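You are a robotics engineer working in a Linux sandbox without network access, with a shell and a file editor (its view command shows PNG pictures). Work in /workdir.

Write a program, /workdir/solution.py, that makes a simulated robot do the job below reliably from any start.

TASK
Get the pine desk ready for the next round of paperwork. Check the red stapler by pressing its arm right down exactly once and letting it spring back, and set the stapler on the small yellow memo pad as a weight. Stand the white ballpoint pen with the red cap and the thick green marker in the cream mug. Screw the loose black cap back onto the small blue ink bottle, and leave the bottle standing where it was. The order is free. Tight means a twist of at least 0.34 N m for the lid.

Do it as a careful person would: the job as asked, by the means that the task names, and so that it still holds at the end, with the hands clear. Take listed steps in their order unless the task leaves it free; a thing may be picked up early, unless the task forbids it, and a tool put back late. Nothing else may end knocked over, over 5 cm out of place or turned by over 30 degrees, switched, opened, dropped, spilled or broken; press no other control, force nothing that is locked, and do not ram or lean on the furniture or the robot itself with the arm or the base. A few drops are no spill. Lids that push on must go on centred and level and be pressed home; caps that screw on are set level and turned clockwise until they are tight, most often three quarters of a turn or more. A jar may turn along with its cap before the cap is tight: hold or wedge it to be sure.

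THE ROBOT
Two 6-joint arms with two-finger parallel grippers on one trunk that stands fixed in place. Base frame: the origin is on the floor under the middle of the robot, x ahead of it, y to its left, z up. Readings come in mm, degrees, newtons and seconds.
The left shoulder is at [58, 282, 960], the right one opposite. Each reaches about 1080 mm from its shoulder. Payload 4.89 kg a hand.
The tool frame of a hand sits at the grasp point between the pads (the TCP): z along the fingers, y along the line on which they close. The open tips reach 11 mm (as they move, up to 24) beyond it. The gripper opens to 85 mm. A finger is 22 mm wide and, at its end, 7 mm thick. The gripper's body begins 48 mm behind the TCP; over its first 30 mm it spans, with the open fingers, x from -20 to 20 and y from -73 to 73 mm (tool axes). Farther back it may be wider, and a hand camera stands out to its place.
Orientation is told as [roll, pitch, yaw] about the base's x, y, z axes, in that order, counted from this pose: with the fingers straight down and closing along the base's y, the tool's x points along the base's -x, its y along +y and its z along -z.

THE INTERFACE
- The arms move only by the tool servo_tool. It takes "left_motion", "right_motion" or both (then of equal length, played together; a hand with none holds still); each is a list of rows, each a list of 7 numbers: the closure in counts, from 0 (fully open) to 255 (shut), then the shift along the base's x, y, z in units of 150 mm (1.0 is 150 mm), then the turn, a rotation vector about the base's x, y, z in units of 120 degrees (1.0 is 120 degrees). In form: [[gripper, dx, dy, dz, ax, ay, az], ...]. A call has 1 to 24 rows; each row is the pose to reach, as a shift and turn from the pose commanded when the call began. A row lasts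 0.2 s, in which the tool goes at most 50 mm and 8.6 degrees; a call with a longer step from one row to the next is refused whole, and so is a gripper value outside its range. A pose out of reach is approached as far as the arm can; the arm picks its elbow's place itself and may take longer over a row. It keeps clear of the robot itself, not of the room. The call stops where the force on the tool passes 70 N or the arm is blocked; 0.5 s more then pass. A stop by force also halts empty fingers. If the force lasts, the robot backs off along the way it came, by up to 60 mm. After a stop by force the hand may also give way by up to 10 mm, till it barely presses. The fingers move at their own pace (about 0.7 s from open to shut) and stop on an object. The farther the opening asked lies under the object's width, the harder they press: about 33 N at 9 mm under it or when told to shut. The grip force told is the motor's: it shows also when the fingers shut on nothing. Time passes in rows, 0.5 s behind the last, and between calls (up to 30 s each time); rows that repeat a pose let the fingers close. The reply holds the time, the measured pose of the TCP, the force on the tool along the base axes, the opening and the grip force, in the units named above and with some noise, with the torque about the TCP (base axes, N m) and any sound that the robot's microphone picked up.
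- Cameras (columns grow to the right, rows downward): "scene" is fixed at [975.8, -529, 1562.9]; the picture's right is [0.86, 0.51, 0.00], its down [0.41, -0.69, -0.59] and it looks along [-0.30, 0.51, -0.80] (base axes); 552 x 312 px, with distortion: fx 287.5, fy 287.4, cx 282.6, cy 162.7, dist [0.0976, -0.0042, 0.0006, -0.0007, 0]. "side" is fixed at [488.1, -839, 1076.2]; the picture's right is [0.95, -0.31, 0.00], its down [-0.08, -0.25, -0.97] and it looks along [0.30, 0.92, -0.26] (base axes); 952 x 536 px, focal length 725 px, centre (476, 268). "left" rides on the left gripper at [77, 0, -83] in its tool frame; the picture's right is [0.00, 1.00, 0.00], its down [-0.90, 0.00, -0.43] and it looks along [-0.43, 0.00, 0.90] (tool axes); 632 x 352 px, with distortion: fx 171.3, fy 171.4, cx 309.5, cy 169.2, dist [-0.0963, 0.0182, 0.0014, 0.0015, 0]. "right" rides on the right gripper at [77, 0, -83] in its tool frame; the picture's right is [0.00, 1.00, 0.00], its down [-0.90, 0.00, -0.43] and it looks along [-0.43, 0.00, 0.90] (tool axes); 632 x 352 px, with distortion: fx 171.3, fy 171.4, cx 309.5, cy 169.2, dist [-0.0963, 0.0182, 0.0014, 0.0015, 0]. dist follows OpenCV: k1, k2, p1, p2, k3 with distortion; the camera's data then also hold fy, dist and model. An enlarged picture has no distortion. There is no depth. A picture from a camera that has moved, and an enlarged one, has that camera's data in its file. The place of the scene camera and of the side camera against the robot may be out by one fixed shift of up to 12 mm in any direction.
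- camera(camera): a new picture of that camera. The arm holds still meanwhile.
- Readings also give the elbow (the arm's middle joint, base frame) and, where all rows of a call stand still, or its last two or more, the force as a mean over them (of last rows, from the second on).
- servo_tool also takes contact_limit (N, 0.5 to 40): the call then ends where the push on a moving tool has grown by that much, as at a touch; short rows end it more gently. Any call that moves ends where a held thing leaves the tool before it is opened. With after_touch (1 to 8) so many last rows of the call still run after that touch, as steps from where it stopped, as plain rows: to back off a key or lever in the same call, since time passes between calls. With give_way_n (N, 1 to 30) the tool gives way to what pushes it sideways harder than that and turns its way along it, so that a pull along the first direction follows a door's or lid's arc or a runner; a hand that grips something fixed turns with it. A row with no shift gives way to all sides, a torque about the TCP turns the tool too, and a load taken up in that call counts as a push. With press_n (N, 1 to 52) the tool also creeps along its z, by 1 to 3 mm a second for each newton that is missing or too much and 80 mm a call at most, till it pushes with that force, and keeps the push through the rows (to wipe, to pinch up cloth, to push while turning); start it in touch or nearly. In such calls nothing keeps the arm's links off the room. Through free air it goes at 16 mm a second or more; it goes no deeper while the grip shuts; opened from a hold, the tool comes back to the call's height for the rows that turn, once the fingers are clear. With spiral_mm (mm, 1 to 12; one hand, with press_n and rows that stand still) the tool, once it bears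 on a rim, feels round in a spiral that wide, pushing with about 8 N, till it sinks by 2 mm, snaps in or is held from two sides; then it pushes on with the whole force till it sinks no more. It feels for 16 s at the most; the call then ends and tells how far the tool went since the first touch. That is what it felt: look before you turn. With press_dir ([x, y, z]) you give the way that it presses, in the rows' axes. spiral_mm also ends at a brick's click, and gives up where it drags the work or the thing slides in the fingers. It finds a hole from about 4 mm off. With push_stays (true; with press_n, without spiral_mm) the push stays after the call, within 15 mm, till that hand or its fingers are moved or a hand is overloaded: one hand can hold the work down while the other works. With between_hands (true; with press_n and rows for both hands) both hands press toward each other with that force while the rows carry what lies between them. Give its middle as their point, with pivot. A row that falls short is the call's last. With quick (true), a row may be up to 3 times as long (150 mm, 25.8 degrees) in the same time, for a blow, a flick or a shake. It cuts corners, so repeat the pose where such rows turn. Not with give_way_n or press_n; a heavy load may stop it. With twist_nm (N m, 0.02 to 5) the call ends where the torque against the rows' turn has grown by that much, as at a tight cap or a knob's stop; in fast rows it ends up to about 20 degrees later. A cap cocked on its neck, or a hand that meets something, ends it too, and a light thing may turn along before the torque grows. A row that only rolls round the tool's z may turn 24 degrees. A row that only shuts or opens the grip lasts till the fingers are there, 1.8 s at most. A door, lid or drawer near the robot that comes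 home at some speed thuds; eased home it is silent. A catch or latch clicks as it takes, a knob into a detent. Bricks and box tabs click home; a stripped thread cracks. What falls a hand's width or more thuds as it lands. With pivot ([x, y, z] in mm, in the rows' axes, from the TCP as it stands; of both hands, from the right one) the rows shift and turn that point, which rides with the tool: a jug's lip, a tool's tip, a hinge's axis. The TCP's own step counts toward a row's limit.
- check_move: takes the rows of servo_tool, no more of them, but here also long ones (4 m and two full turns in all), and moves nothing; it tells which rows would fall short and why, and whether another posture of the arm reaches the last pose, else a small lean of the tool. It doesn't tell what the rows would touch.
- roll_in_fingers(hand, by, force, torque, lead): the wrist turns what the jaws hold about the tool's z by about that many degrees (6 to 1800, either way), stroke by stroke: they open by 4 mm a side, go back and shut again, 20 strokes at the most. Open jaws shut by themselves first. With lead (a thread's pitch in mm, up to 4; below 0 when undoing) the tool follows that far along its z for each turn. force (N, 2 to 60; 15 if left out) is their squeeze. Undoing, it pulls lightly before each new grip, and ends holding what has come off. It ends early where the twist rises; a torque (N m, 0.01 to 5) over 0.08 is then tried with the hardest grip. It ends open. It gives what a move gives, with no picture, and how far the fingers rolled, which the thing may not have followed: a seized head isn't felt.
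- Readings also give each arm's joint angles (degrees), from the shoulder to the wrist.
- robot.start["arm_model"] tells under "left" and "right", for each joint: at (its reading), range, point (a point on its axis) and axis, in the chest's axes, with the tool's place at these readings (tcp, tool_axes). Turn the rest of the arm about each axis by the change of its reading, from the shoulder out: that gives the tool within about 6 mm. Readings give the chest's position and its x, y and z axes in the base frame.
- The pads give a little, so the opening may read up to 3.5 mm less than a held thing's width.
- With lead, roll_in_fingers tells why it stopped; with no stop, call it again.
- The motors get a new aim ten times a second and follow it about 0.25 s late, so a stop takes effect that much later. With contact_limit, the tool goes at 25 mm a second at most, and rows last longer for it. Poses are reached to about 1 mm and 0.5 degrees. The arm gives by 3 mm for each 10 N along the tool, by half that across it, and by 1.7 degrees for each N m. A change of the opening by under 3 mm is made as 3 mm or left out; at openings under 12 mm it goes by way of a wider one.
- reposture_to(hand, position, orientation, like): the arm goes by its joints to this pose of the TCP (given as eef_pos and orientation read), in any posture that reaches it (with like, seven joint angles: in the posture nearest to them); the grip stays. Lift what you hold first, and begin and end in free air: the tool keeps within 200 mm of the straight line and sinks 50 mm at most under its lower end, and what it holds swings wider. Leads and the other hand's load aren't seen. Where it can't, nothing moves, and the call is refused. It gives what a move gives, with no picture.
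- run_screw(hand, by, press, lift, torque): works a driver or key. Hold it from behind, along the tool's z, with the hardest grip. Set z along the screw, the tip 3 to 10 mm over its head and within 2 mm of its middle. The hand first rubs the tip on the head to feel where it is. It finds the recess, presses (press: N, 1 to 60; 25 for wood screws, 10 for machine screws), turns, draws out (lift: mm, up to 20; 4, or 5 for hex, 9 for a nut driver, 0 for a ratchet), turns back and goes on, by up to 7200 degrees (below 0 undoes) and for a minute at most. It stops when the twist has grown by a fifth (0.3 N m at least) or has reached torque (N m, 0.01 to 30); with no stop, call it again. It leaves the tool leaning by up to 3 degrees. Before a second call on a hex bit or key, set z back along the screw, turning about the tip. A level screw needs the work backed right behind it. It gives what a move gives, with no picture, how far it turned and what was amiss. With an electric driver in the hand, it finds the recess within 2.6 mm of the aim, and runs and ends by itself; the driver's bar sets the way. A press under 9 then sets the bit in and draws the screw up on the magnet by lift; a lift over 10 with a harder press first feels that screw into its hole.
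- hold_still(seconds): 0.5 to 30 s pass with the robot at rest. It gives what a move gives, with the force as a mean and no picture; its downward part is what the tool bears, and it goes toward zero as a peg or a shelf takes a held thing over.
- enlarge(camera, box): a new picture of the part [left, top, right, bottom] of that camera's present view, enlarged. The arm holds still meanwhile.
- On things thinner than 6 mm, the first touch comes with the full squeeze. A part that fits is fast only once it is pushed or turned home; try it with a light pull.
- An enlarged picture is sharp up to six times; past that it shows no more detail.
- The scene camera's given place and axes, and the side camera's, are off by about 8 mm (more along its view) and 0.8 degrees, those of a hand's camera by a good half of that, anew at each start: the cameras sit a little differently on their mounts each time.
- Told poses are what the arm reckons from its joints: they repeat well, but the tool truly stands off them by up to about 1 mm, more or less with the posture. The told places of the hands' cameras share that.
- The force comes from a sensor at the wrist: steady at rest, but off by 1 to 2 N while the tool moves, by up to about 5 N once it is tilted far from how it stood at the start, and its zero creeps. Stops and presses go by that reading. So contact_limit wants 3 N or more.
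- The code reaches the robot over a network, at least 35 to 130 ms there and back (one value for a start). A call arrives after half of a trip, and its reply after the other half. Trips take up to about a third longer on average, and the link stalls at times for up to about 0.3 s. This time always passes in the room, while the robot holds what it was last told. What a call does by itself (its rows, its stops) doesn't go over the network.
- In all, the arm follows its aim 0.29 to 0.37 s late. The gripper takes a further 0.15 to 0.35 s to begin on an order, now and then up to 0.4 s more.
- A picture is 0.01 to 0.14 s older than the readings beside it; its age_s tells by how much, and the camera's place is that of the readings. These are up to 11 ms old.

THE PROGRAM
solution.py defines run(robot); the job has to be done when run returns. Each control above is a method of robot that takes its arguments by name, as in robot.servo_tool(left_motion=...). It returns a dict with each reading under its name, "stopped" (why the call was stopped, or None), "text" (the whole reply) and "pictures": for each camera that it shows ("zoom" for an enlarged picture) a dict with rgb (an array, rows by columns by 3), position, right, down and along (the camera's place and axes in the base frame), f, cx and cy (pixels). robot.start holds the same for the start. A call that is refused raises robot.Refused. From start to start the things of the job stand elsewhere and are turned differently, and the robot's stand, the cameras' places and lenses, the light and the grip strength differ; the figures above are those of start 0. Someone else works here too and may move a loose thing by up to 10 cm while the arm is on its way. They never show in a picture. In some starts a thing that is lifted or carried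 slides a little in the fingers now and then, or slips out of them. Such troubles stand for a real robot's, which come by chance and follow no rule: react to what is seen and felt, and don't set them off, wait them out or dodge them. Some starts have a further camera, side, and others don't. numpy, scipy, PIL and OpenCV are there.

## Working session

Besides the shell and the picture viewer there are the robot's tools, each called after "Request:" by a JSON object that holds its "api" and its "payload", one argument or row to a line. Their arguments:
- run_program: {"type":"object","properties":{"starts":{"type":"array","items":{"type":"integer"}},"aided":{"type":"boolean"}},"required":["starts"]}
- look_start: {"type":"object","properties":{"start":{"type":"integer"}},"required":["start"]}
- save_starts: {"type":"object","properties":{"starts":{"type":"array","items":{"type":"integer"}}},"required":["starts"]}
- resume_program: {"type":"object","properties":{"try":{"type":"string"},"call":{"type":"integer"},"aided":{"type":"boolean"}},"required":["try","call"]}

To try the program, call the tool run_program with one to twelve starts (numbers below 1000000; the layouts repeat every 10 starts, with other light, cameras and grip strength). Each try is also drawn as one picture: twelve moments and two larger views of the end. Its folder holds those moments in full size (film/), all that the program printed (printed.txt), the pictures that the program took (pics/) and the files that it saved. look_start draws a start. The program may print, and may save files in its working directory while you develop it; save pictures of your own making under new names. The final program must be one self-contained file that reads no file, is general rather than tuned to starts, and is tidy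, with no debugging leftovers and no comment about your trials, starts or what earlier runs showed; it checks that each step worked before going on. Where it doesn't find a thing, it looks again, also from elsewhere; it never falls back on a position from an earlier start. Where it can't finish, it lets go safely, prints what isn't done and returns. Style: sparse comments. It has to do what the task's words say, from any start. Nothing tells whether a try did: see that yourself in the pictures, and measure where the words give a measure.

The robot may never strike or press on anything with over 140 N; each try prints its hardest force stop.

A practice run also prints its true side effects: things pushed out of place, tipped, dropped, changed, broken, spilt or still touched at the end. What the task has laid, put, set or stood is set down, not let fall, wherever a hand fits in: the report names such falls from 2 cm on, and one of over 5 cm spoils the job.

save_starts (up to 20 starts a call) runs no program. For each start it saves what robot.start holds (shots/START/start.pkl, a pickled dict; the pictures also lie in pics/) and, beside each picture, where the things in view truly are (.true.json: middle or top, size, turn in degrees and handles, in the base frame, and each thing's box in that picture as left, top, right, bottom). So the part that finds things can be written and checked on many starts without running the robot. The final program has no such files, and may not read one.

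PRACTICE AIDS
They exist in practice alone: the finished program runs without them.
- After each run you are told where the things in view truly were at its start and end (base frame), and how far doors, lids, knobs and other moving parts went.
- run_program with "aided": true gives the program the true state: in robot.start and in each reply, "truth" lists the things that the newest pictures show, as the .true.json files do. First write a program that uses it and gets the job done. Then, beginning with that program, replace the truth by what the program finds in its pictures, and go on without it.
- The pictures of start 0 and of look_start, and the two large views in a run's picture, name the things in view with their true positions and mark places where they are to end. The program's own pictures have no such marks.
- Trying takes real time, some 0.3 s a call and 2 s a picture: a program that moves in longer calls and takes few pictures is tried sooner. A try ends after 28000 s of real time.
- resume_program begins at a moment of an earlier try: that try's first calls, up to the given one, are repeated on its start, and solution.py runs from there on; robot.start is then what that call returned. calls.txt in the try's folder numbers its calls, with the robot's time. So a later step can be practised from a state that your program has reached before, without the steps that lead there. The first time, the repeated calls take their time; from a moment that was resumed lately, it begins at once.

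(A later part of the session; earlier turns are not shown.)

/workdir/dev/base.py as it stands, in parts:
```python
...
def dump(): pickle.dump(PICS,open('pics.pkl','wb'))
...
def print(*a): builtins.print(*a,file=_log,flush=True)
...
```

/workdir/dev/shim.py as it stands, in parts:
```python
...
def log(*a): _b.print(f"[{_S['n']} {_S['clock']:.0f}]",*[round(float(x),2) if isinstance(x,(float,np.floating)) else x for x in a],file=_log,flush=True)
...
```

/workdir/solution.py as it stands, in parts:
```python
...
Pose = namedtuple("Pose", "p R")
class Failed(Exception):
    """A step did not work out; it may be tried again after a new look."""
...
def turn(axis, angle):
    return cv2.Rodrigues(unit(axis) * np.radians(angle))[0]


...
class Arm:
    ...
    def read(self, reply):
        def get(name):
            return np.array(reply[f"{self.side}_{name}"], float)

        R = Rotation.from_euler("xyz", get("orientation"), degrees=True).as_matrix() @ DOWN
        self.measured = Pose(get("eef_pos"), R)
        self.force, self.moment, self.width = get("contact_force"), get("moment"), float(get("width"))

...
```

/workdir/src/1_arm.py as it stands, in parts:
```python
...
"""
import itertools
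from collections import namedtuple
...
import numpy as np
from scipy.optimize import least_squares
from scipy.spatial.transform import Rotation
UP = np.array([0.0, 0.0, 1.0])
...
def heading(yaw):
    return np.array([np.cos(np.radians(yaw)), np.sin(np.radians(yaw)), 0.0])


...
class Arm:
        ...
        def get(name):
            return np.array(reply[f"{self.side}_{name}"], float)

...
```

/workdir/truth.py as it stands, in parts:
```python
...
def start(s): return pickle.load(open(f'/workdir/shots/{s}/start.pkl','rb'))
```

View /workdir/v/b.png

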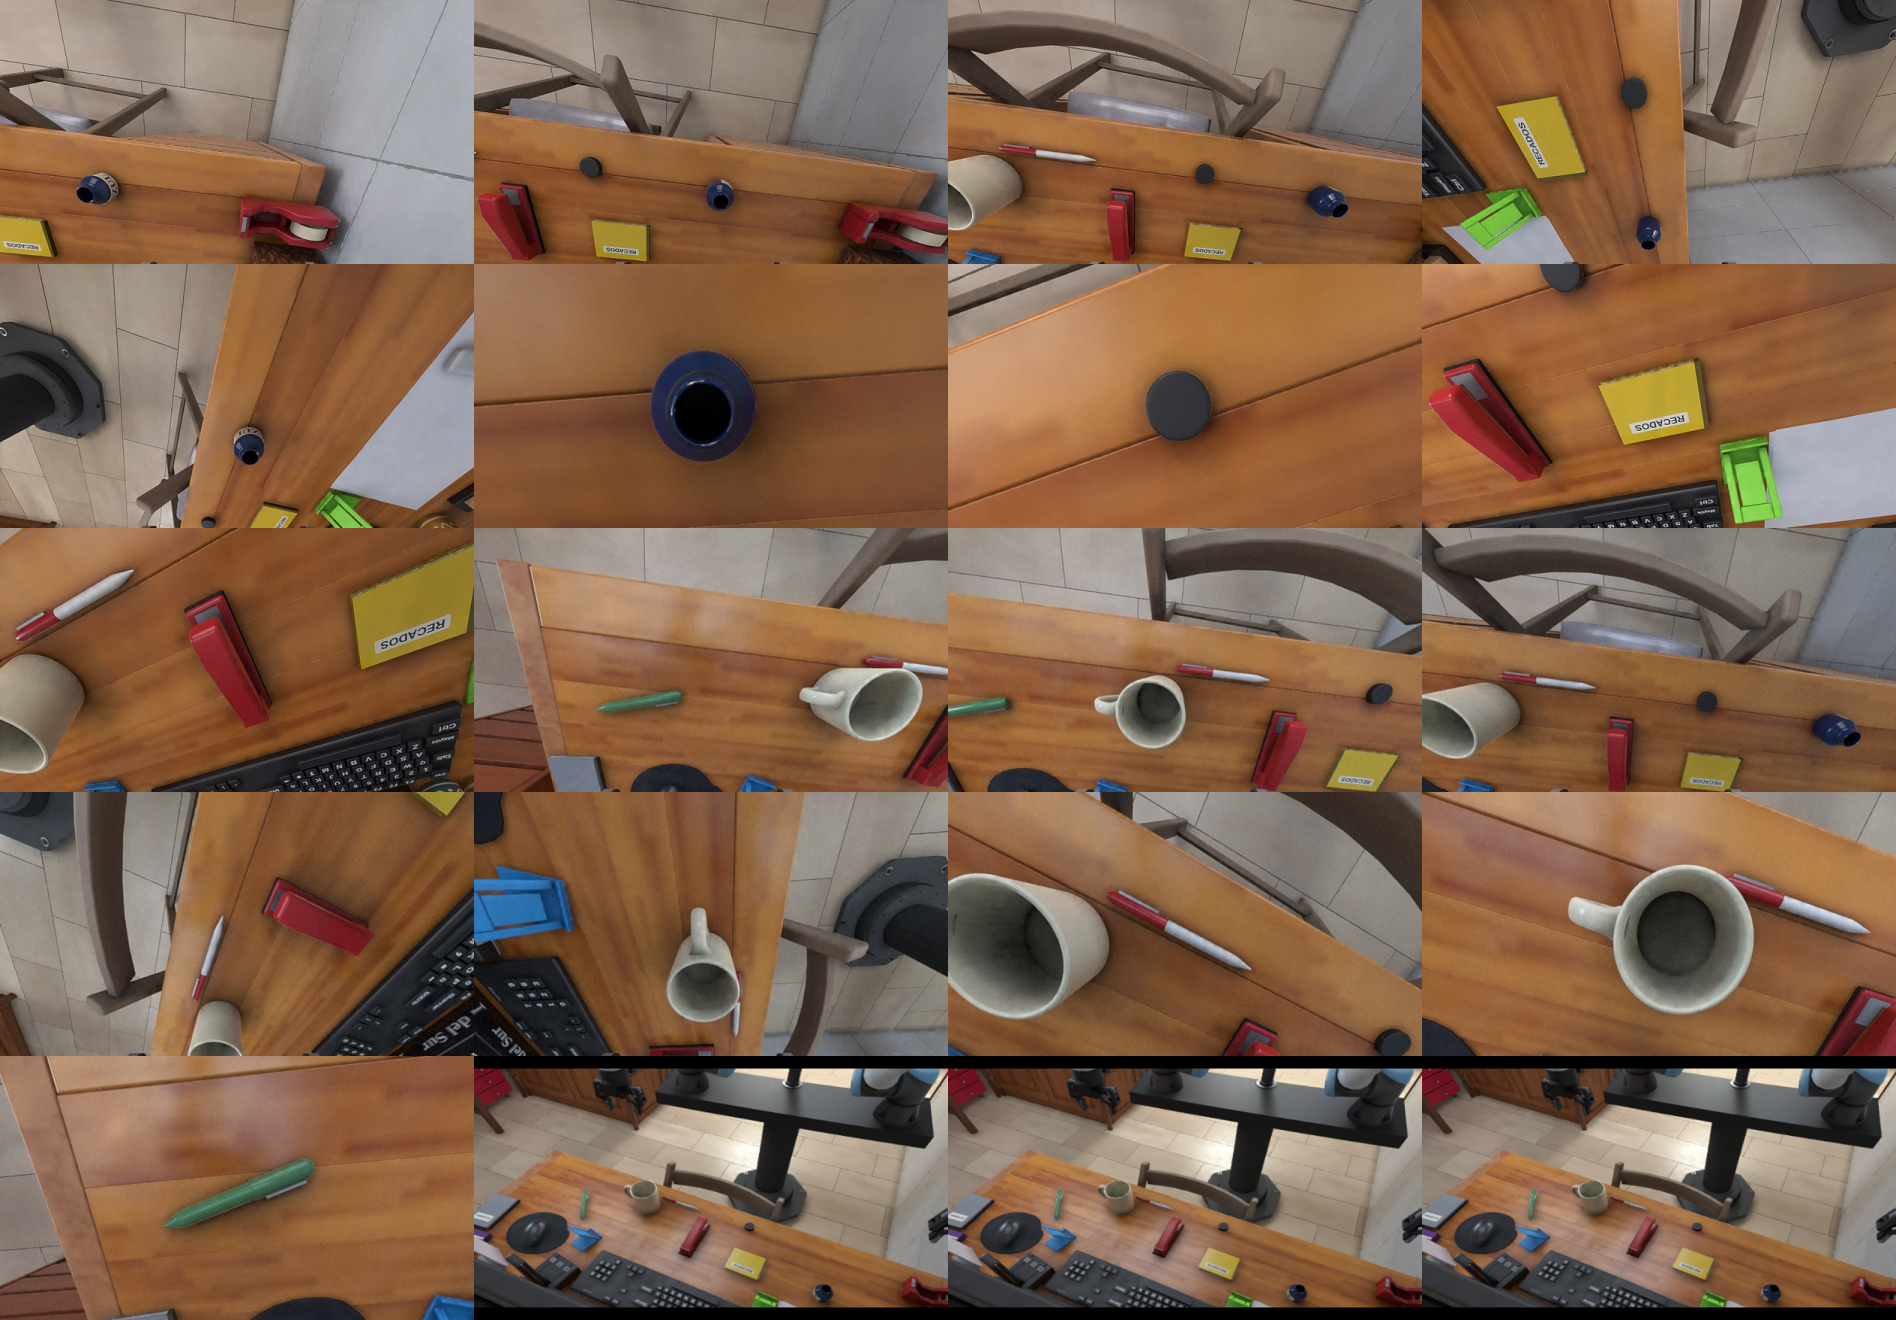

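```bash
cd /workdir
cat > src/2_view.py <<'E'


class View:
    """An enlarged picture from a hand's camera, with that camera's corrected place."""

    def __init__(self, picture, mount):
        self.rgb = np.ascontiguousarray(picture["rgb"], np.uint8)
        self.f = picture["f"]
        self.centre = np.array([picture["cx"], picture["cy"]]) - 0.5
        self.told = Pose(np.array(picture["position"]), np.column_stack([picture[k] for k in ("right", "down", "along")]))
        self.correct(mount)

    def correct(self, mount):
        self.eye = self.told.p + self.told.R @ mount[:3]
        self.R = self.told.R @ turn(mount[3:], np.linalg.norm(mount[3:]))

    def project(self, points):
        local = (points - self.eye) @ self.R
        return self.centre + self.f * local[..., :2] / np.maximum(local[..., 2:], 1.0)

    def rays(self, pixels):
        flat = (np.asarray(pixels, float) - self.centre) / self.f
        return flat @ self.R[:, :2].T + self.R[:, 2]

    def locate(self, pixels, z):
        rays = self.rays(pixels)
        return self.eye + rays * (z - self.eye[2]) / np.minimum(rays[..., 2:], -1e-3)


def calibrate(views):
    """Find how the camera sits on its mount from features seen in several views.

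    Returns the correction and the features' places.
    """
    sift, matcher = cv2.SIFT_create(1500, contrastThreshold=0.008), cv2.BFMatcher()
    features = [sift.detectAndCompute(cv2.cvtColor(v.rgb, cv2.COLOR_RGB2GRAY), None) for v in views]
    pairs = []
    for (a, (keys_a, marks_a)), (b, (keys_b, marks_b)) in itertools.combinations(zip(views, features), 2):
        good = [m for m, n in matcher.knnMatch(marks_a, marks_b, k=2) if m.distance < 0.75 * n.distance]
        if good:
            pairs.append((a, np.array([keys_a[m.queryIdx].pt for m in good]) - 0.25,
                          b, np.array([keys_b[m.trainIdx].pt for m in good]) - 0.25))

    def crossings(mount):
        for view in views:
            view.correct(mount)
        gaps, points = [], []
        for a, pixels_a, b, pixels_b in pairs:
            ra, rb, base = a.rays(pixels_a), b.rays(pixels_b), b.eye - a.eye
            normal = np.cross(ra, rb)
            size = np.linalg.norm(normal, axis=1)
            depth = np.sum(np.cross(base, rb) * normal, 1) / size ** 2
            spread = np.hypot(np.linalg.norm(np.cross(base, ra), axis=1), np.linalg.norm(np.cross(base, rb), axis=1))
            gaps.append(a.f * (normal @ base) / spread)
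            points.append(a.eye + ra * depth[:, None])
        return np.concatenate(gaps), np.concatenate(points)

    mount, prior = np.zeros(6), np.array([0.15] * 3 + [1.5] * 3)
    for gate in (20.0, 4.0, 1.5):
        kept = np.abs(crossings(mount)[0]) < gate
        mount = least_squares(lambda m: np.r_[crossings(m)[0][kept], prior * m], mount, loss="cauchy", f_scale=gate / 4).x
    if kept.sum() < 40:
        raise Failed("too few features to place the hand's camera")
    return mount, crossings(mount)[1][kept]
E
cat > off.py <<'E'
import glob,pickle,sys,time
for f in sorted(glob.glob('/workdir/src/*.py')): exec(compile(open(f).read(),f,'exec'))
np.set_printoptions(precision=2,suppress=True,linewidth=200)
def load(d):
    P=pickle.load(open(f'/workdir/runs/{d}/rec.pkl','rb'))
    for p in P: p['pic']['rgb']=cv2.imdecode(p['pic']['png'],1)
    return P
def sheet(ims,n,size,name='/workdir/v/b.png'):
    ims=[cv2.resize(i,size,interpolation=cv2.INTER_AREA) for i in ims]; ims+=[ims[0]*0]*(-len(ims)%n)
    cv2.imwrite(name,np.vstack([np.hstack(ims[i:i+n]) for i in range(0,len(ims),n)])[...,::-1])
E
cat > t1.py <<'E'
from off import *
M={}
for s in (0,2,3,4,5,6,7,8,9):
    P=load(f'007_start{s}')
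    for side in('left','right'):
        V=[View(p['pic'],np.zeros(6)) for p in P if p['side']==side and p['tag']=='survey']
        t=time.time(); m,pts=calibrate(V); z0=P[0]['truth']['lid']['foot_top_z'][0]
        m2,p2=calibrate([View(p['pic'],np.zeros(6)) for p in P if p['side']==side][1:]); M[s,side]=m2
        z=pts[:,2]-z0; 
        print(s,side,m,m2-m,len(pts),len(p2),np.histogram(z,np.arange(-5,12,2))[0],round(time.time()-t,1))
pickle.dump(M,open('M.pkl','wb'))
E
python3 t1.py
```

```text
0 left [-1.87 -1.97  1.39  0.14  0.05  0.05] [ 0.27 -0.33  0.57  0.01 -0.05  0.09] 258 392 [11 23 23 30 19 33 22 10] 1.3
0 right [ 1.01 -9.36 -0.31 -0.56 -0.14  0.4 ] [ 0.14  5.55 -1.44  0.63 -0.   -0.09] 166 227 [20 34 30  8 12  8  7  3] 1.2
2 left [-1.45 -0.54  4.04 -0.1  -0.03 -0.03] [-0.85 -2.3  -0.62 -0.39  0.1  -0.07] 242 327 [11 17 21 18 10 15 40 12] 2.3
2 right [ 0.98 -3.98 -2.57  0.05 -0.12 -0.08] [-0.26 -0.68  0.69  0.01  0.02  0.01] 172 213 [ 2  3  6 25 34 22 10 10] 1.2
3 left [ 1.56 -0.49 -5.54 -0.66  0.52 -0.03] [ 0.11 -0.71  1.71  0.04 -0.01 -0.08] 142 295 [ 8  5 10 10 15  8  7 10] 1.2
3 right [ 4.69 -3.72  8.22 -0.56 -0.39 -0.06] [ 0.57  3.81  0.34  0.58 -0.02 -0.02] 143 199 [ 4  6 10 16 12 11 12  3] 1.5
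4 left [-2.92  0.67  4.75 -0.1   0.27 -0.11] [ 2.14 -2.68  1.42 -0.27 -0.31 -0.19] 229 306 [12 20 36 28 27 10 20  9] 1.5
4 right [ 1.76 -2.31 -4.93  0.39 -0.54 -0.36] [-0.15 -0.61  0.47 -0.04  0.03 -0.05] 194 238 [ 2  4 14 31 21 17 13 15] 1.2
5 left [-0.81 -3.61  0.43 -0.09  0.02  0.33] [ 0.16  0.77 -0.02  0.1  -0.02  0.01] 336 507 [15 27 27 26 16 36 56 22] 1.4
5 right [-3.59 -9.13 -4.01  0.24 -0.22  0.03] [ 0.14  2.4   0.55  0.37 -0.02 -0.05] 217 245 [10 25 57 33 14  5  3  2] 1.3
6 left [-1.33  7.49 -6.96  1.16  0.16  0.01] [-0.54 -0.02 -0.07  0.01  0.04 -0.12] 121 209 [ 4 14 16 16 15  3  7  2] 1.5
6 right [-5.91  0.17  6.03 -0.06  0.13 -0.42] [-0.26 -1.67  1.45 -0.05 -0.02  0.11] 170 249 [ 1  7 16 34 17  7 16  7] 1.3
7 left [-1.15  0.05  0.42  0.12 -0.01  0.14] [ 0.09 -2.62  1.72 -0.22  0.   -0.04] 242 422 [14 12 39 32 20 11 42 12] 1.4
7 right [-5.67  2.73 -3.27  0.07  0.23  0.4 ] [ 0.38 -0.93  1.22 -0.07 -0.05  0.04] 255 275 [ 5 29 46 44 11 13 23 10] 1.3
8 left [ 2.08  1.14 -7.55  0.02 -0.41 -0.44] [-1.9  -2.69 -0.12 -0.4   0.26 -0.04] 244 389 [ 7 11 25 34 18 15 29 21] 1.5
8 right [-6.14  0.82 -1.99  0.26  0.31 -0.63] [ 2.48 -1.52 -0.81 -0.34 -0.4   0.1 ] 174 261 [13 25 26 11  9  5  3  7] 1.7
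9 left [-0.49  2.3   1.48  0.6   0.05  0.22] [-1.49 -3.71  1.68 -0.45  0.22  0.06] 211 361 [ 9  8 12 34 25 17  9 16] 1.4
9 right [-0.14  0.48  0.43 -0.23 -0.22 -0.41] [ 0.61 -0.42  0.79 -0.04 -0.12  0.03] 186 217 [ 5 15 39 28 25  5 12 11] 1.2
```

```bash
cd /workdir; cat > t2.py <<'E'
from off import *
M=pickle.load(open('M.pkl','rb'))
ims=[];D={}
for s in (0,2,3,4,5,6,7,8,9):
    P=load(f'007_start{s}')
    ims+=[P[i]['pic']['rgb'] for i in (2,8,10,16)]
    for side in('left','right'):
      C={}
      for p in P:
        if p['side']!=side: continue
        v=View(p['pic'],M[s,side]); T=p['truth']; z0=T['lid']['foot_top_z'][0]
        hsv=cv2.cvtColor(cv2.GaussianBlur(v.rgb.astype('f'),(0,0),.8),cv2.COLOR_RGB2HSV); hsv[...,0]=(hsv[...,0]+90)%360-90
        c=lambda n,z,o=(0,0):np.array([*(T[n].get('centre') or T[n]['top'])[:2],z0+z])+[*o,0]
        rng=np.random.default_rng(0)
        for n,pts in dict(lid=[c('lid',11)],pad=[c('memo pad',8,(-10,0))],stap=[c('stapler',46)],marker=[c('marker',8)],white=[c('ballpoint pen',5)+20*heading(T['ballpoint pen']['yaw'])],pencap=[c('ballpoint pen',5)-25*heading(T['ballpoint pen']['yaw'])],mug=[c('mug_top',85,o) for o in((30,0),(-30,0),(0,30))],bot=[c('ink bottle',36,o) for o in((16,0),(-16,0))],
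            wood=[c('lid',0,(rng.uniform(-40,60),rng.uniform(25,90))) for i in range(60)]+[c('mug_top',0,(rng.uniform(-60,-45),rng.uniform(-200,-120))) for i in range(20)]+[c('stapler',0,(rng.uniform(30,80),rng.uniform(-100,-80))) for i in range(20)]).items():
            for u in v.project(np.array(pts)).round().astype(int):
                if 0<=u[0]<632 and 0<=u[1]<350: C.setdefault(n,[]).append(hsv[u[1],u[0]])
      print(s,side[0],' '.join('%s %.0f/%.2f/%.0f'%(n,*np.median(C[n],0)) for n in sorted(C)), np.percentile(C['wood'],[3,97],axis=0).T.ravel()[:4])
sheet(ims,4,(400,222))
E
python3 t2.py
```

```text
0 l bot 229/0.28/61 lid 234/0.05/55 mug 43/0.23/156 pad 47/0.78/198 pencap -2/0.65/157 stap -2/0.73/165 white -0/0.02/193 wood 25/0.66/166 [18.93 29.74  0.4   0.72]
0 r bot 224/0.50/50 lid 202/0.14/45 marker 132/0.37/110 mug 59/0.17/111 pad 52/0.75/168 pencap -3/0.60/124 stap -3/0.73/120 white 193/0.07/173 wood 29/0.63/133 [ 24.61 141.06   0.22   0.68]
2 l bot 231/0.29/69 lid 10/0.06/56 mug 40/0.28/143 pad 45/0.77/195 pencap -0/0.61/169 stap -1/0.79/158 white 26/0.09/216 wood 25/0.69/162 [20.8  28.38  0.64  0.74]
2 r bot 95/0.25/73 lid 10/0.04/49 marker 114/0.34/115 mug 38/0.28/135 pad 45/0.76/199 pencap -1/0.69/156 stap -2/0.79/156 white 27/0.09/204 wood 25/0.68/171 [20.05 28.73  0.5   0.74]
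3 l bot 228/0.28/60 lid 228/0.08/53 mug 38/0.19/133 pad 48/0.72/176 pencap -2/0.63/144 stap -3/0.75/132 white 81/0.02/185 wood 25/0.65/148 [21.36 29.28  0.58  0.7 ]
3 r bot 241/0.41/62 lid 219/0.22/53 marker 145/0.36/118 mug 58/0.09/96 pad 51/0.65/153 pencap -6/0.60/140 stap -5/0.74/115 white 215/0.11/191 wood 25/0.57/135 [15.27 29.74  0.38  0.67]
4 l bot 224/0.35/57 lid 208/0.06/48 mug 49/0.20/141 pad 49/0.76/169 pencap -2/0.62/135 stap -2/0.75/134 white 113/0.02/178 wood 27/0.66/141 [21.57 31.22  0.5   0.71]
4 r lid 203/0.18/52 marker 141/0.34/130 mug 73/0.14/111 pad 54/0.71/173 pencap -4/0.60/130 stap -4/0.74/123 white 194/0.10/184 wood 30/0.61/144 [25.24 33.99  0.42  0.66]
5 l bot 224/0.44/42 lid 214/0.11/41 marker 120/0.28/95 mug 49/0.22/111 pad 49/0.78/146 pencap -2/0.63/119 stap -3/0.74/110 white 208/0.03/160 wood 26/0.64/125 [21.09 30.39  0.5   0.72]
5 r lid 209/0.17/43 marker 129/0.34/107 mug 55/0.16/80 pad 51/0.71/155 pencap -4/0.70/125 stap -3/0.72/120 white 201/0.06/182 wood 29/0.64/148 [24.17 30.85  0.5   0.7 ]
6 l bot 228/0.40/96 lid 223/0.11/65 marker 92/0.24/147 mug 45/0.14/168 pad 48/0.66/198 pencap -3/0.65/176 stap -3/0.73/164 white -12/0.03/240 wood 26/0.59/169 [19.99 30.15  0.55  0.68]
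6 r bot 227/0.24/134 lid 215/0.15/62 marker 136/0.35/141 mug 52/0.14/135 pad 50/0.65/197 pencap -4/0.61/184 stap -4/0.74/156 white 212/0.05/243 wood 26/0.58/176 [18.56 30.59  0.41  0.68]
7 l bot 226/0.38/64 lid 220/0.09/55 mug 50/0.19/145 pad 50/0.74/182 pencap -3/0.58/151 stap -3/0.72/151 white 205/0.03/198 wood 26/0.62/155 [20.41 30.48  0.41  0.67]
7 r lid 223/0.10/49 marker 131/0.28/132 mug 50/0.16/124 pad 50/0.72/179 pencap -3/0.63/141 stap -3/0.73/140 white 207/0.04/183 wood 26/0.61/151 [21.19 30.18  0.45  0.66]
8 l bot 223/0.25/73 lid 201/0.04/53 mug 45/0.23/156 pad 48/0.72/184 pencap -1/0.67/158 stap -1/0.72/145 white 53/0.04/211 wood 27/0.65/160 [22.   31.47  0.57  0.71]
8 r bot 106/0.23/88 lid 208/0.08/65 marker 128/0.36/126 mug 50/0.21/119 pad 49/0.68/202 pencap -2/0.66/174 stap -2/0.72/154 white 75/0.02/232 wood 30/0.61/183 [23.48 31.65  0.57  0.7 ]
9 l bot 227/0.30/60 lid 222/0.06/47 mug 49/0.20/129 pad 48/0.69/167 pencap -2/0.65/144 stap -2/0.73/131 white 32/0.03/191 wood 25/0.63/142 [20.49 29.22  0.58  0.7 ]
9 r lid 219/0.15/48 marker 132/0.34/96 mug 50/0.16/105 pad 50/0.65/160 pencap -4/0.65/140 stap -4/0.70/134 white 213/0.04/191 wood 25/0.60/143 [20.41 30.06  0.54  0.68]
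```

View /workdir/v/b.png

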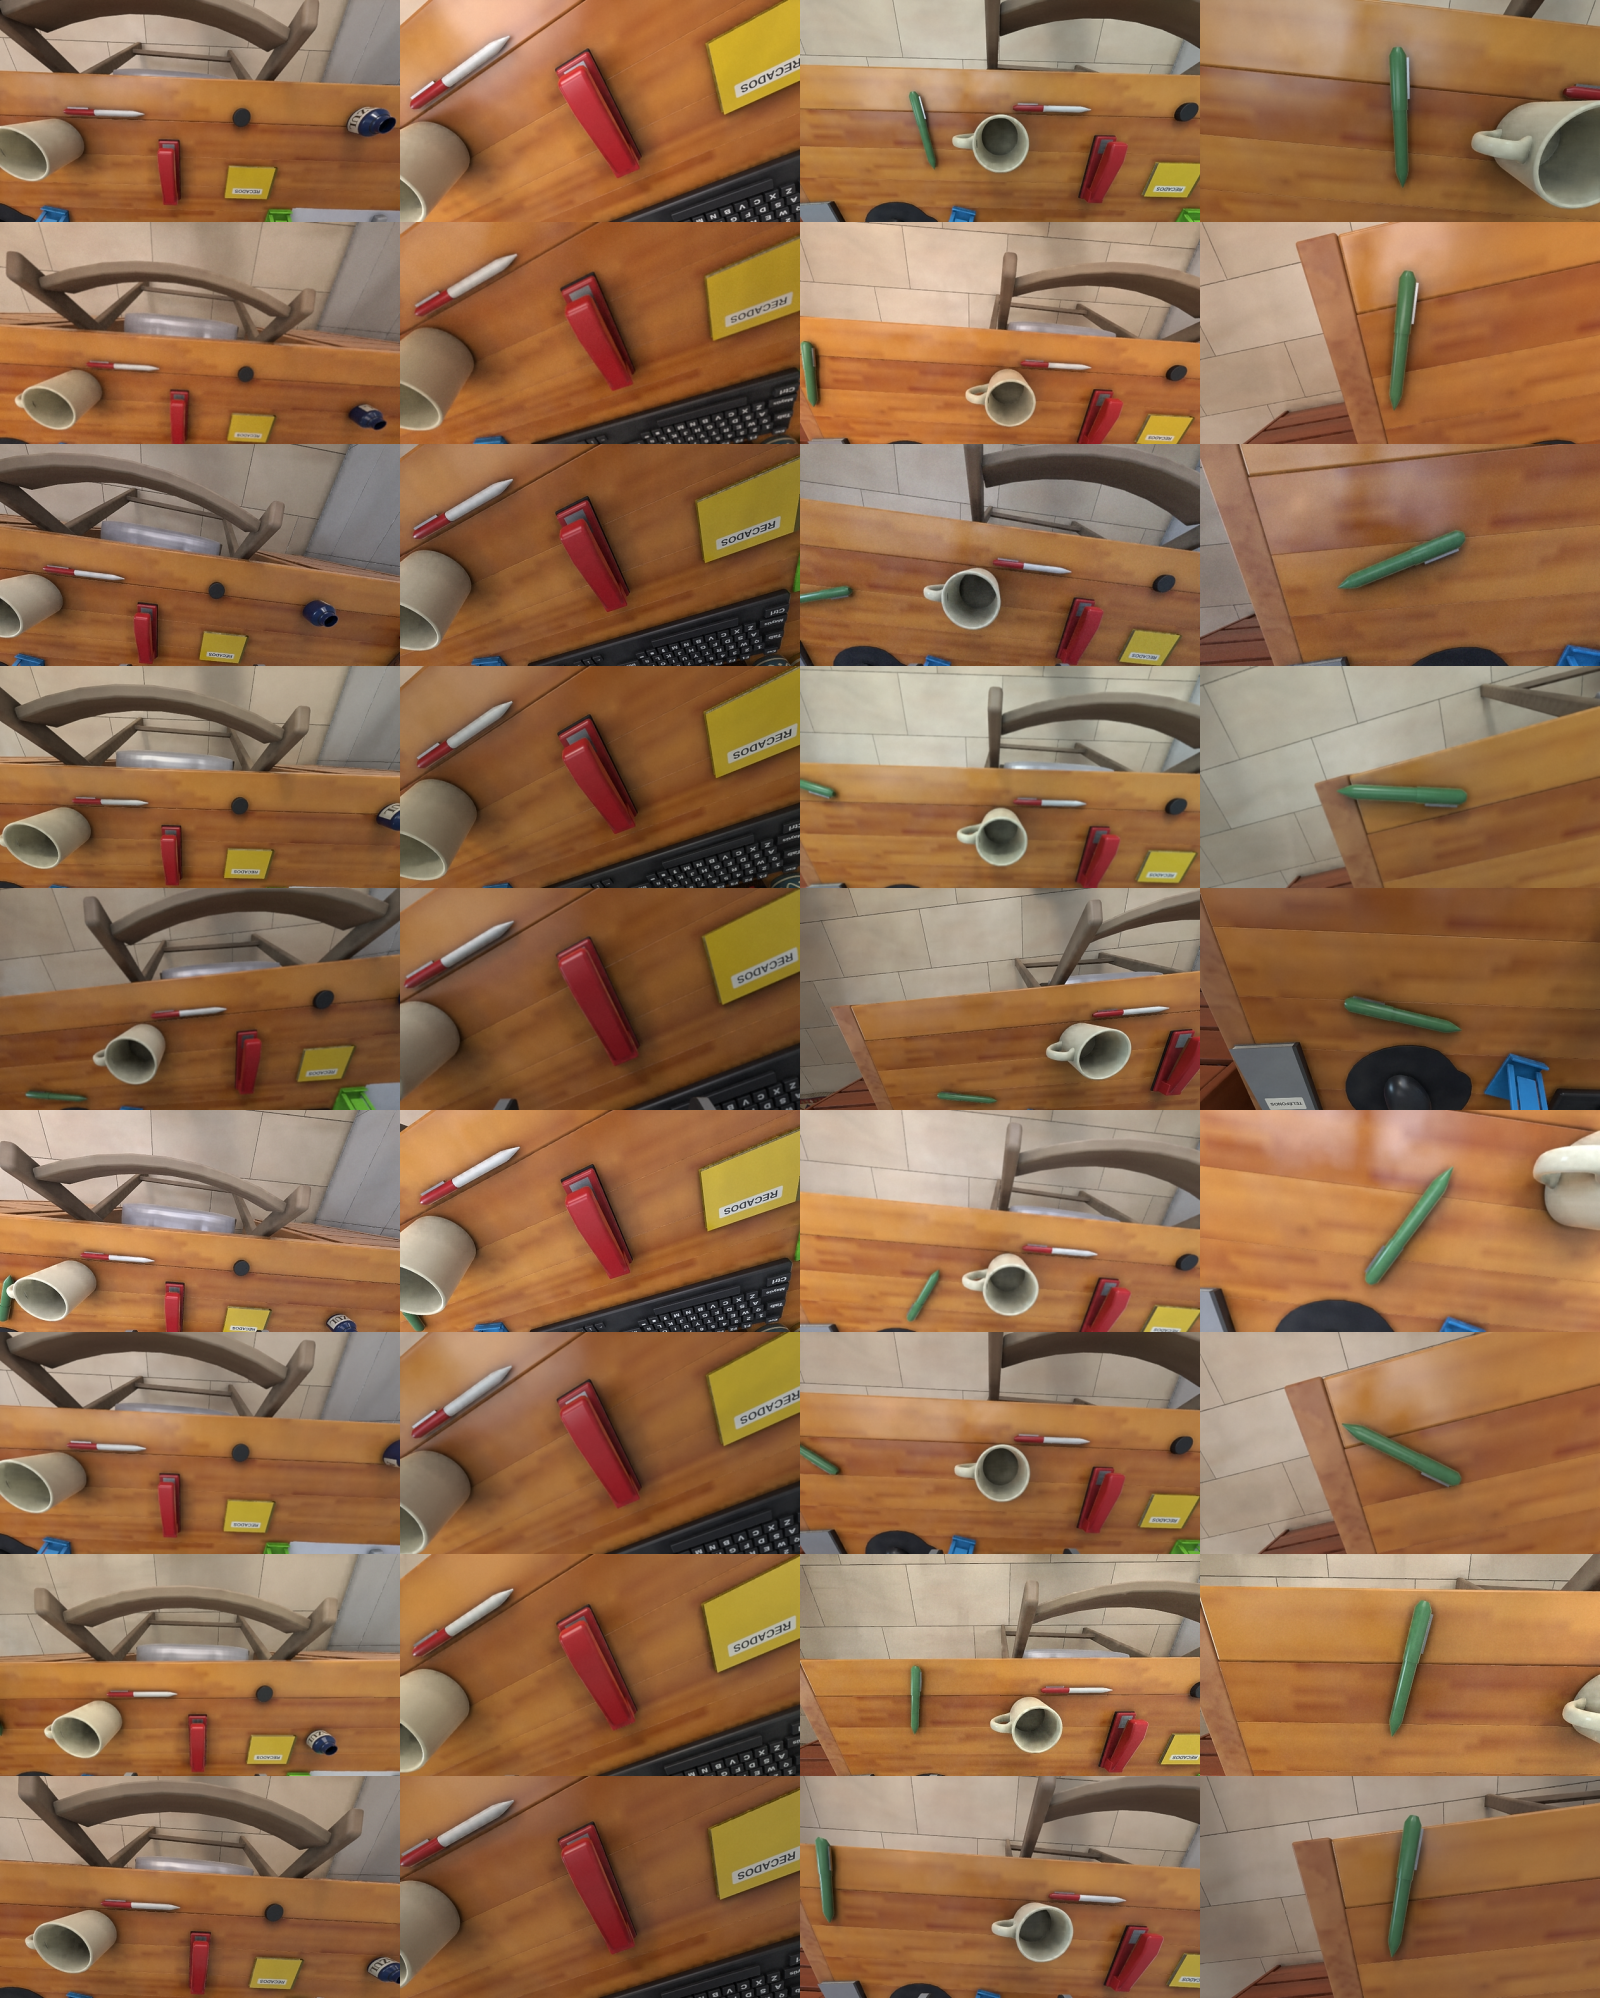

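```bash
cd /workdir; sed -i 's/^from scipy.optimize import least_squares/from scipy import ndimage\nfrom scipy.optimize import least_squares/' src/1_arm.py; cat > src/2_view.py <<'E'


PINE = np.array([160.0, 102.0, 58.0])
AREA = ((480.0, -880.0), (1160.0, 880.0))


def blur(image, sigma):
    return cv2.GaussianBlur(image.astype(np.float32), (0, 0), sigma)


def disc(radius):
    return cv2.getStructuringElement(cv2.MORPH_ELLIPSE, (2 * int(radius) + 1,) * 2)


def grid(cell, z):
    """Points of a level plane over the space ahead of the robot."""
    x, y = np.meshgrid(*(np.arange(low, high, cell) for low, high in zip(*AREA)), indexing="ij")
    return np.dstack([x, y, np.full_like(x, z)])


def sample(plane, cell, points, order=1):
    index = np.moveaxis((points[..., :2] - AREA[0]) / cell, -1, 0)
    return ndimage.map_coordinates(plane, index, order=order, mode="nearest")


class View:
    """An enlarged picture from a hand's camera, sorted into colours."""

    def __init__(self, picture, mount, gain):
        self.raw = np.asarray(picture["rgb"])
        self.f = picture["f"]
        self.centre = np.array([picture["cx"], picture["cy"]]) - 0.5
        self.told = Pose(np.array(picture["position"]), np.column_stack([picture[k] for k in ("right", "down", "along")]))
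        self.correct(mount)
        self.balance(gain)

    def correct(self, mount):
        self.eye = self.told.p + self.told.R @ mount[:3]
        self.R = self.told.R @ turn(mount[3:6], np.linalg.norm(mount[3:6]))

    def balance(self, gain):
        self.rgb = blur(self.raw * gain, 0.7)
        hue, sat, val = cv2.split(cv2.cvtColor(self.rgb, cv2.COLOR_RGB2HSV))
        hue = (hue + 60) % 360 - 60
        warmth = self.rgb[..., 0] - self.rgb[..., 2]
        pine = (hue > 9) & (hue < 38) & (sat > 0.43) & (warmth > 30)
        glare = (hue > -5) & (hue < 27) & (sat > 0.14) & (sat <= 0.43) & (val > 125)
        self.masks = {
            "pine": pine,
            "other": ~(pine | glare),
            "red": (hue > -25) & (hue < 8) & (sat > 0.43) & (warmth > 18),
            "yellow": (hue > 39) & (hue < 65) & (sat > 0.48) & (val > 70),
            "green": (hue > 72) & (hue < 175) & (sat > 0.22) & (sat * val > 12),
            "blue": (hue > 208) & (hue < 265) & (sat > 0.3) & (warmth < -12),
            "dark": (self.rgb[..., 0] < 105) & (warmth < 32),
            "cream": (sat < 0.42) & (((hue > 30) & (hue < 100)) | (sat < 0.12)),
            "white": (sat < 0.27) & (val > 110) & (~glare | (sat < 0.18)),
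        }

    def project(self, points):
        local = (points - self.eye) @ self.R
        return self.centre + self.f * local[..., :2] / np.maximum(local[..., 2:], 1.0)

    def locate(self, pixels, z):
        rays = (np.asarray(pixels, float) - self.centre) / self.f @ self.R[:, :2].T + self.R[:, 2]
        return self.eye + rays * (z - self.eye[2]) / np.minimum(rays[..., 2:], -1e-3)

    def flatten(self, image, plane):
        return cv2.remap(image.astype(np.float32), self.project(plane).astype(np.float32), None, cv2.INTER_LINEAR)

    def pattern(self, cell, z, grain):
        """The desk's outline or its grain as seen from straight above, and where that is valid."""
        plane = grid(cell, z)
        pine = self.flatten(self.masks["pine"], plane)
        near = np.linalg.norm(plane - self.eye, axis=2) < 1.7 * (self.eye[2] - z)
        if not grain:
            return blur(pine, 1.2), near & (blur(self.flatten(np.ones(self.raw.shape[:2]), plane), 2) > 0.97)
        valid = cv2.erode(np.uint8(pine > 0.99), disc(2))
        warmth = valid * self.flatten(np.log(np.maximum(self.rgb @ np.float32([0.5, 0.5, -1]), 5)), plane)
        fine, broad = (blur(warmth, s) / (blur(valid, s) + 1e-6) for s in (1.0, 4.0))
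        return 8 * (fine - broad), near & (cv2.erode(valid, disc(4)) > 0)


def rough_height(views):
    """The height at which the views agree best on where the bare desk is."""
    def disagreement(z):
        planes, valid = map(np.array, zip(*(view.pattern(10.0, z, False) for view in views)))
        count = valid.sum(0)
        mean = (planes * valid).sum(0) / np.maximum(count, 1)
        return (valid * (planes - mean) ** 2).sum() / ((count - 1) * mean).sum()

    lowest = min(view.eye[2] for view in views)
    return min(np.arange(lowest - 450, lowest - 130, 8.0), key=disagreement)


def calibrate(views, z):
    """Find how the camera sits on its mount, and the desk's height, by matching the desk across the views."""
    guess = np.r_[np.zeros(6), z]
    prior = np.array([0.01] * 3 + [0.1] * 3 + [0.0])
    for cell, grain in ((8.0, False), (4.0, False), (3.0, True), (1.5, True), (1.0, True)):
        planes, valid = map(np.array, zip(*(view.pattern(cell, guess[6], grain) for view in views)))
        mean = (planes * valid).sum(0) / np.maximum(valid.sum(0), 1)
        worth = np.hypot(*np.gradient(mean)) * np.maximum(valid.sum(0) - 1, 0)
        chosen = worth > np.quantile(worth, 1 - min(12000 / worth.size, 0.1))
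        points, valid = grid(cell, 0.0)[chosen], valid[:, chosen]
        before = [copy.copy(view) for view in views]

        def misfit(trial, z=guess[6]):
            values = []
            for view, old, plane in zip(views, before, planes):
                view.correct(trial)
                values.append(sample(plane.astype(float), cell, old.locate(view.project(points + UP * trial[6]), z)))
            values = np.array(values)
            return np.r_[(values - (values * valid).sum(0) / valid.sum(0))[valid], prior * trial]

        guess = least_squares(misfit, guess, loss="soft_l1", f_scale=0.08, ftol=1e-4, max_nfev=12,
                              x_scale=[1, 1, 1, 0.2, 0.2, 0.2, 1]).x
        for view in views:
            view.correct(guess)
    return guess[:6], guess[6]
E
sed -i 's/^import itertools/import copy\nimport itertools/' src/1_arm.py
cat > t1.py <<'E'
from off import *
M={}
for s in (0,2,3,4,5,6,7,8,9):
    P=load(f'007_start{s}')
    for side in('left','right'):
        V=[View(p['pic'],np.zeros(6),1) for p in P if p['side']==side and p['tag']=='survey']
        g=PINE/np.median(np.concatenate([v.rgb[v.masks['pine']] for v in V]),0)
        for v in V: v.balance(g)
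        z0=P[0]['truth']['lid']['foot_top_z'][0]
        t=time.time(); zr=rough_height(V); m,z=calibrate(V,zr); t=time.time()-t
        m2,z2=calibrate([View(p['pic'],np.zeros(6),g) for p in P if p['side']==side][2:],zr); M[s,side]=m2,g,z2
        print(s,side,g,m,m2-m,np.array([zr,z,z2])-z0,round(t,1))
pickle.dump(M,open('M.pkl','wb'))
E
python3 t1.py
```

```text
0 left [1.05 1.09 1.17] [-0.6  -3.3   0.91 -0.04 -0.22  0.12] [-0.34  2.17  1.16  0.28  0.08 -0.  ] [18.6  -0.55 -0.43] 4.2
0 right [1.17 1.13 1.18] [ 1.84 -6.16 -0.01 -0.09 -0.28  0.38] [ -5.09  12.79 -19.29  -0.49   1.15  -0.58] [59.6  -1.76 53.18] 4.2
2 left [1.02 1.11 1.22] [-2.19  1.84  1.57  0.09  0.03  0.06] [ 0.77 -0.45  0.15 -0.04 -0.12 -0.04] [6.3  2.53 0.45] 4.3
2 right [0.94 1.   1.09] [ 0.78 -8.29  5.81 -0.14 -0.05 -0.13] [-5.41 -7.76 11.91  0.83  1.55 -2.79] [71.1   0.55 10.49] 5.5
3 left [1.14 1.16 1.16] [ 1.56 -0.01 -6.34 -0.64  0.53 -0.06] [ 0.26 -1.43  1.47 -0.06 -0.06  0.04] [7.5  2.74 1.46] 3.4
3 right [1.19 1.16 1.1 ] [ 4.98  1.08  8.94  0.18 -0.33 -0.11] [ -3.65   5.29 -15.68  -0.49   1.34  -1.65] [56.2  -0.14 43.3 ] 3.7
4 left [1.2  1.2  1.27] [-2.97 -1.08  2.95 -0.47  0.22 -0.09] [ 0.02 -0.77  0.6   0.02 -0.01  0.11] [10.2   2.14  2.39] 3.6
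4 right [1.13 1.06 1.07] [ 1.62 -9.78 20.35  0.32 -0.46 -0.62] [-8.61  1.31 -7.6   1.37  2.04 -2.86] [75.1   2.44 23.41] 5.5
5 left [1.35 1.37 1.44] [-0.98 -4.48  0.36 -0.26  0.02  0.39] [ 0.86  0.95  2.53  0.24 -0.12 -0.03] [14.7  -0.59 -2.39] 4.3
5 right [1.22 1.22 1.29] [-3.99 -7.74  2.34  0.76 -0.17  0.15] [ 0.04 -1.41 -0.22 -0.03  0.03 -0.33] [96.1  -5.27 -5.38] 4.7
6 left [0.99 0.96 0.88] [-0.01  1.23 -8.07  0.23 -0.02 -0.02] [ 0.21 -0.37  1.47 -0.   -0.03 -0.04] [7.4  1.55 1.37] 3.6
6 right [0.9  0.87 0.82] [-6.08 -4.98 23.36 -0.05  0.34 -0.72] [-17.06 -14.71   9.21  -0.87   4.03  -1.45] [64.4   0.49  4.65] 5.0
7 left [1.08 1.06 1.05] [-1.13 -1.72 -0.71 -0.2  -0.05  0.16] [ 0.06  1.08  1.74  0.28 -0.   -0.02] [ 5.3   0.73 -1.12] 3.6
7 right [1.05 1.05 1.04] [-5.85  1.25 -4.76 -0.2   0.28  0.44] [ -5.33  16.2  -12.64   1.62   1.67  -2.07] [46.3   0.8  54.42] 4.2
8 left [1.04 1.03 1.06] [  1.49  -1.89 -11.41  -0.58  -0.33  -0.45] [ 0.01  0.94  2.89  0.26 -0.02 -0.  ] [15.    2.54  2.49] 3.1
8 right [0.93 0.91 0.93] [-4.35 -1.49 -6.07 -0.33  0.06 -0.63] [-0.17  0.71  2.52  0.22 -0.    0.13] [56.3   2.18 -0.93] 3.9
9 left [1.14 1.15 1.12] [-0.76  0.9   2.59  0.47  0.07  0.23] [ 0.09  0.69  0.63  0.15  0.   -0.02] [10.5   2.16 -0.2 ] 3.6
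9 right [1.1  1.08 1.02] [ 0.58 -6.44 35.21  0.15 -0.13 -0.97] [ -6.86  -4.61 -11.14   0.51   1.63  -2.07] [59.2   3.07  4.52] 4.3
```

```bash
cd /workdir; python3 - <<'E'
s=open('src/2_view.py').read()
i=s.index('    def pattern(')
s=s[:i]+'''    def grain(self, cell, z):
        """The wood's grain as seen from straight above, and where it is seen well."""
        plane = grid(cell, z)
        soft = max(0.3 * cell * self.f / (self.eye[2] - z), 0.3)
        pine = np.uint8(self.flatten(blur(self.masks["pine"], soft), plane) > 0.99)
        pine = cv2.erode(pine, disc(4 / cell))
        warmth = np.log(np.maximum(self.rgb @ np.float32([0.5, 0.5, -1]), 5))
        warmth = pine * self.flatten(blur(warmth, soft), plane)
        fine, broad = (blur(warmth, s) / (blur(pine, s) + 1e-6) for s in (1.0, 4.0))
        near = np.linalg.norm(plane - self.eye, axis=2) < 1.7 * (self.eye[2] - z)
        return np.tanh(8.0 * (fine - broad), dtype=float), near & (cv2.erode(pine, disc(2)) > 0)


def rough_height(views):
    """The height at which the views agree best on the desk's grain."""
    def agreement(z):
        planes = np.array([np.prod(view.grain(6.0, z), axis=0) for view in views])
        return (planes.sum(0) ** 2).sum() / ((planes ** 2).sum() + 1e-6)

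    lowest = min(view.eye[2] for view in views)
    return max(np.arange(lowest - 420, lowest - 130, 8.0), key=agreement)


def calibrate(views, z, felt):
    """Find how the camera sits on its mount by matching the grain across the views.

    Also returns the desk's height, which stays as given where it was felt.
    """
    guess = first = np.r_[np.zeros(6), z]
    prior = np.array([0.01] * 3 + [0.1] * 3 + [10.0 if felt else 0.0])
    for cell in (6.0, 3.0, 1.5, 1.0):
        planes, valid = map(np.array, zip(*(view.grain(cell, guess[6]) for view in views)))
        mean = (planes * valid).sum(0) / np.maximum(valid.sum(0), 1)
        worth = np.hypot(*np.gradient(mean)) * np.maximum(valid.sum(0) - 1, 0)
        chosen = worth > np.quantile(worth, 1 - min(12000 / worth.size, 0.2))
        points, valid, level = grid(cell, 0.0)[chosen], valid[:, chosen], guess[6]
        before = [copy.copy(view) for view in views]

        def misfit(trial):
            values = []
            for view, old, plane in zip(views, before, planes):
                view.correct(trial)
                values.append(sample(plane, cell, old.locate(view.project(points + UP * trial[6]), level)))
            values = np.array(values)
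            return np.r_[(values - (values * valid).sum(0) / valid.sum(0))[valid], cell * prior * (trial - first)]

        guess = least_squares(misfit, guess, loss="soft_l1", f_scale=0.08, ftol=1e-4, max_nfev=15,
                              x_scale=[1, 1, 1, 0.2, 0.2, 0.2, 1]).x
        for view in views:
            view.correct(guess)
    return guess[:6], guess[6]
'''
open('src/2_view.py','w').write(s)
E
cat > t1.py <<'E'
from off import *
M={}
for s in (0,2,3,4,5,6,7,8,9):
    P=load(f'007_start{s}')
    for side in('left','right'):
        V=[View(p['pic'],np.zeros(6),1) for p in P if p['side']==side and p['tag']=='survey']
        g=PINE/np.median(np.concatenate([v.rgb[v.masks['pine']] for v in V]),0)
        for v in V: v.balance(g)
        z0=P[0]['truth']['lid']['foot_top_z'][0]
        t=time.time(); zr=rough_height(V); m,z=calibrate(V,zr,False); t=time.time()-t
        V=[View(p['pic'],np.zeros(6),g) for p in P if p['side']==side]
        m2,z2=calibrate(V[2:],zr,False); M[s,side]=m2,g,z2
        print(s,side,m,m2-m,np.array([zr,z,z2])-z0,round(t,1))
        if s==3 and side=='left':
            for v in V: v.correct(m2)
            G=[np.prod(v.grain(1.,z2),0)[230:560,700:1250] for v in V]
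            sheet([np.uint8(np.clip(np.dstack([G[a],G[b],G[b]])*200+128,0,255)) for a,b in((1,2),(2,3),(1,4),(3,6))],2,(660,396))
pickle.dump(M,open('M.pkl','wb'))
E
python3 t1.py
```

```text
0 left [-1.   -3.25  0.67 -0.06 -0.15  0.15] [-0.29  2.43 -0.16  0.27  0.05  0.04] [8.6  0.13 1.4 ] 3.9
0 right [ 1.75 -6.14 -0.54 -0.13 -0.27  0.38] [-0.41  0.23 -2.74 -0.26  0.06  0.07] [ 9.6  -1.32  2.39] 4.2
2 left [-2.83  2.05 -0.15 -0.    0.15  0.11] [ 1.16 -1.44  2.12 -0.06 -0.2  -0.08] [4.3  5.31 1.06] 4.6
2 right [ 1.26 -6.03 -0.61 -0.04 -0.15 -0.05] [-0.19  2.59 -3.08  0.18  0.03 -0.02] [5.1  1.02 3.17] 4.7
3 left [ 1.77  0.1  -6.34 -0.61  0.49 -0.06] [-0.08 -1.2   2.08 -0.04  0.   -0.  ] [-2.5   2.09  0.38] 4.6
3 right [ 4.83  1.26  7.88  0.13 -0.29 -0.13] [ 0.53 -0.59 -1.5  -0.2  -0.1  -0.  ] [6.2  1.45 2.68] 5.0
4 left [-3.17 -0.57  3.91 -0.33  0.26 -0.08] [ 0.02 -0.71  0.36 -0.03 -0.01  0.06] [0.2  1.65 1.9 ] 4.4
4 right [ 1.6  -5.76 -2.86  0.1  -0.51 -0.37] [-0.39  2.15 -0.31  0.24  0.04  0.02] [9.1  0.25 0.67] 4.1
5 left [-0.89 -3.51 -2.02 -0.21 -0.    0.38] [ 0.42  0.94  2.53  0.18 -0.06 -0.  ] [4.7  1.21 0.08] 3.9
5 right [-3.78 -7.53 -1.34  0.56 -0.2   0.1 ] [ 0.29  1.4  -0.64  0.21 -0.04 -0.08] [ 6.1  -1.98 -2.37] 4.7
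6 left [ 0.06  1.31 -8.06  0.24 -0.03 -0.02] [ 0.11 -0.85  1.37 -0.07 -0.02 -0.02] [-2.6   1.42  1.73] 4.0
6 right [-5.4  -1.25  8.99 -0.04  0.09 -0.47] [-0.82  0.32 -2.13 -0.13  0.14  0.04] [-1.6  -0.03  1.54] 4.0
7 left [-1.41 -0.87 -2.   -0.14 -0.    0.19] [ 0.04  0.62  2.95  0.27 -0.01 -0.03] [ 3.3   2.45 -0.83] 4.4
7 right [-5.51  1.64 -5.46 -0.18  0.23  0.42] [-0.01  0.09 -2.21 -0.16 -0.01  0.06] [-3.7   1.53  3.14] 3.5
8 left [  0.96  -0.68 -11.76  -0.45  -0.25  -0.41] [ 0.76  0.53  2.82  0.27 -0.14  0.  ] [-3.    3.59  2.76] 3.4
8 right [-4.4  -2.08 -5.01 -0.38  0.06 -0.62] [-0.11  1.37  0.27  0.19 -0.    0.12] [-1.7   1.14  0.11] 3.8
9 left [-1.11  1.42  3.23  0.57  0.13  0.24] [ 0.22 -0.27 -0.1  -0.03 -0.03 -0.01] [8.5  1.88 0.5 ] 4.4
9 right [ 0.31  1.73  0.19 -0.04 -0.29 -0.42] [ 0.66 -0.26 -1.42 -0.07 -0.11  0.06] [1.2  1.24 1.19] 4.5
```

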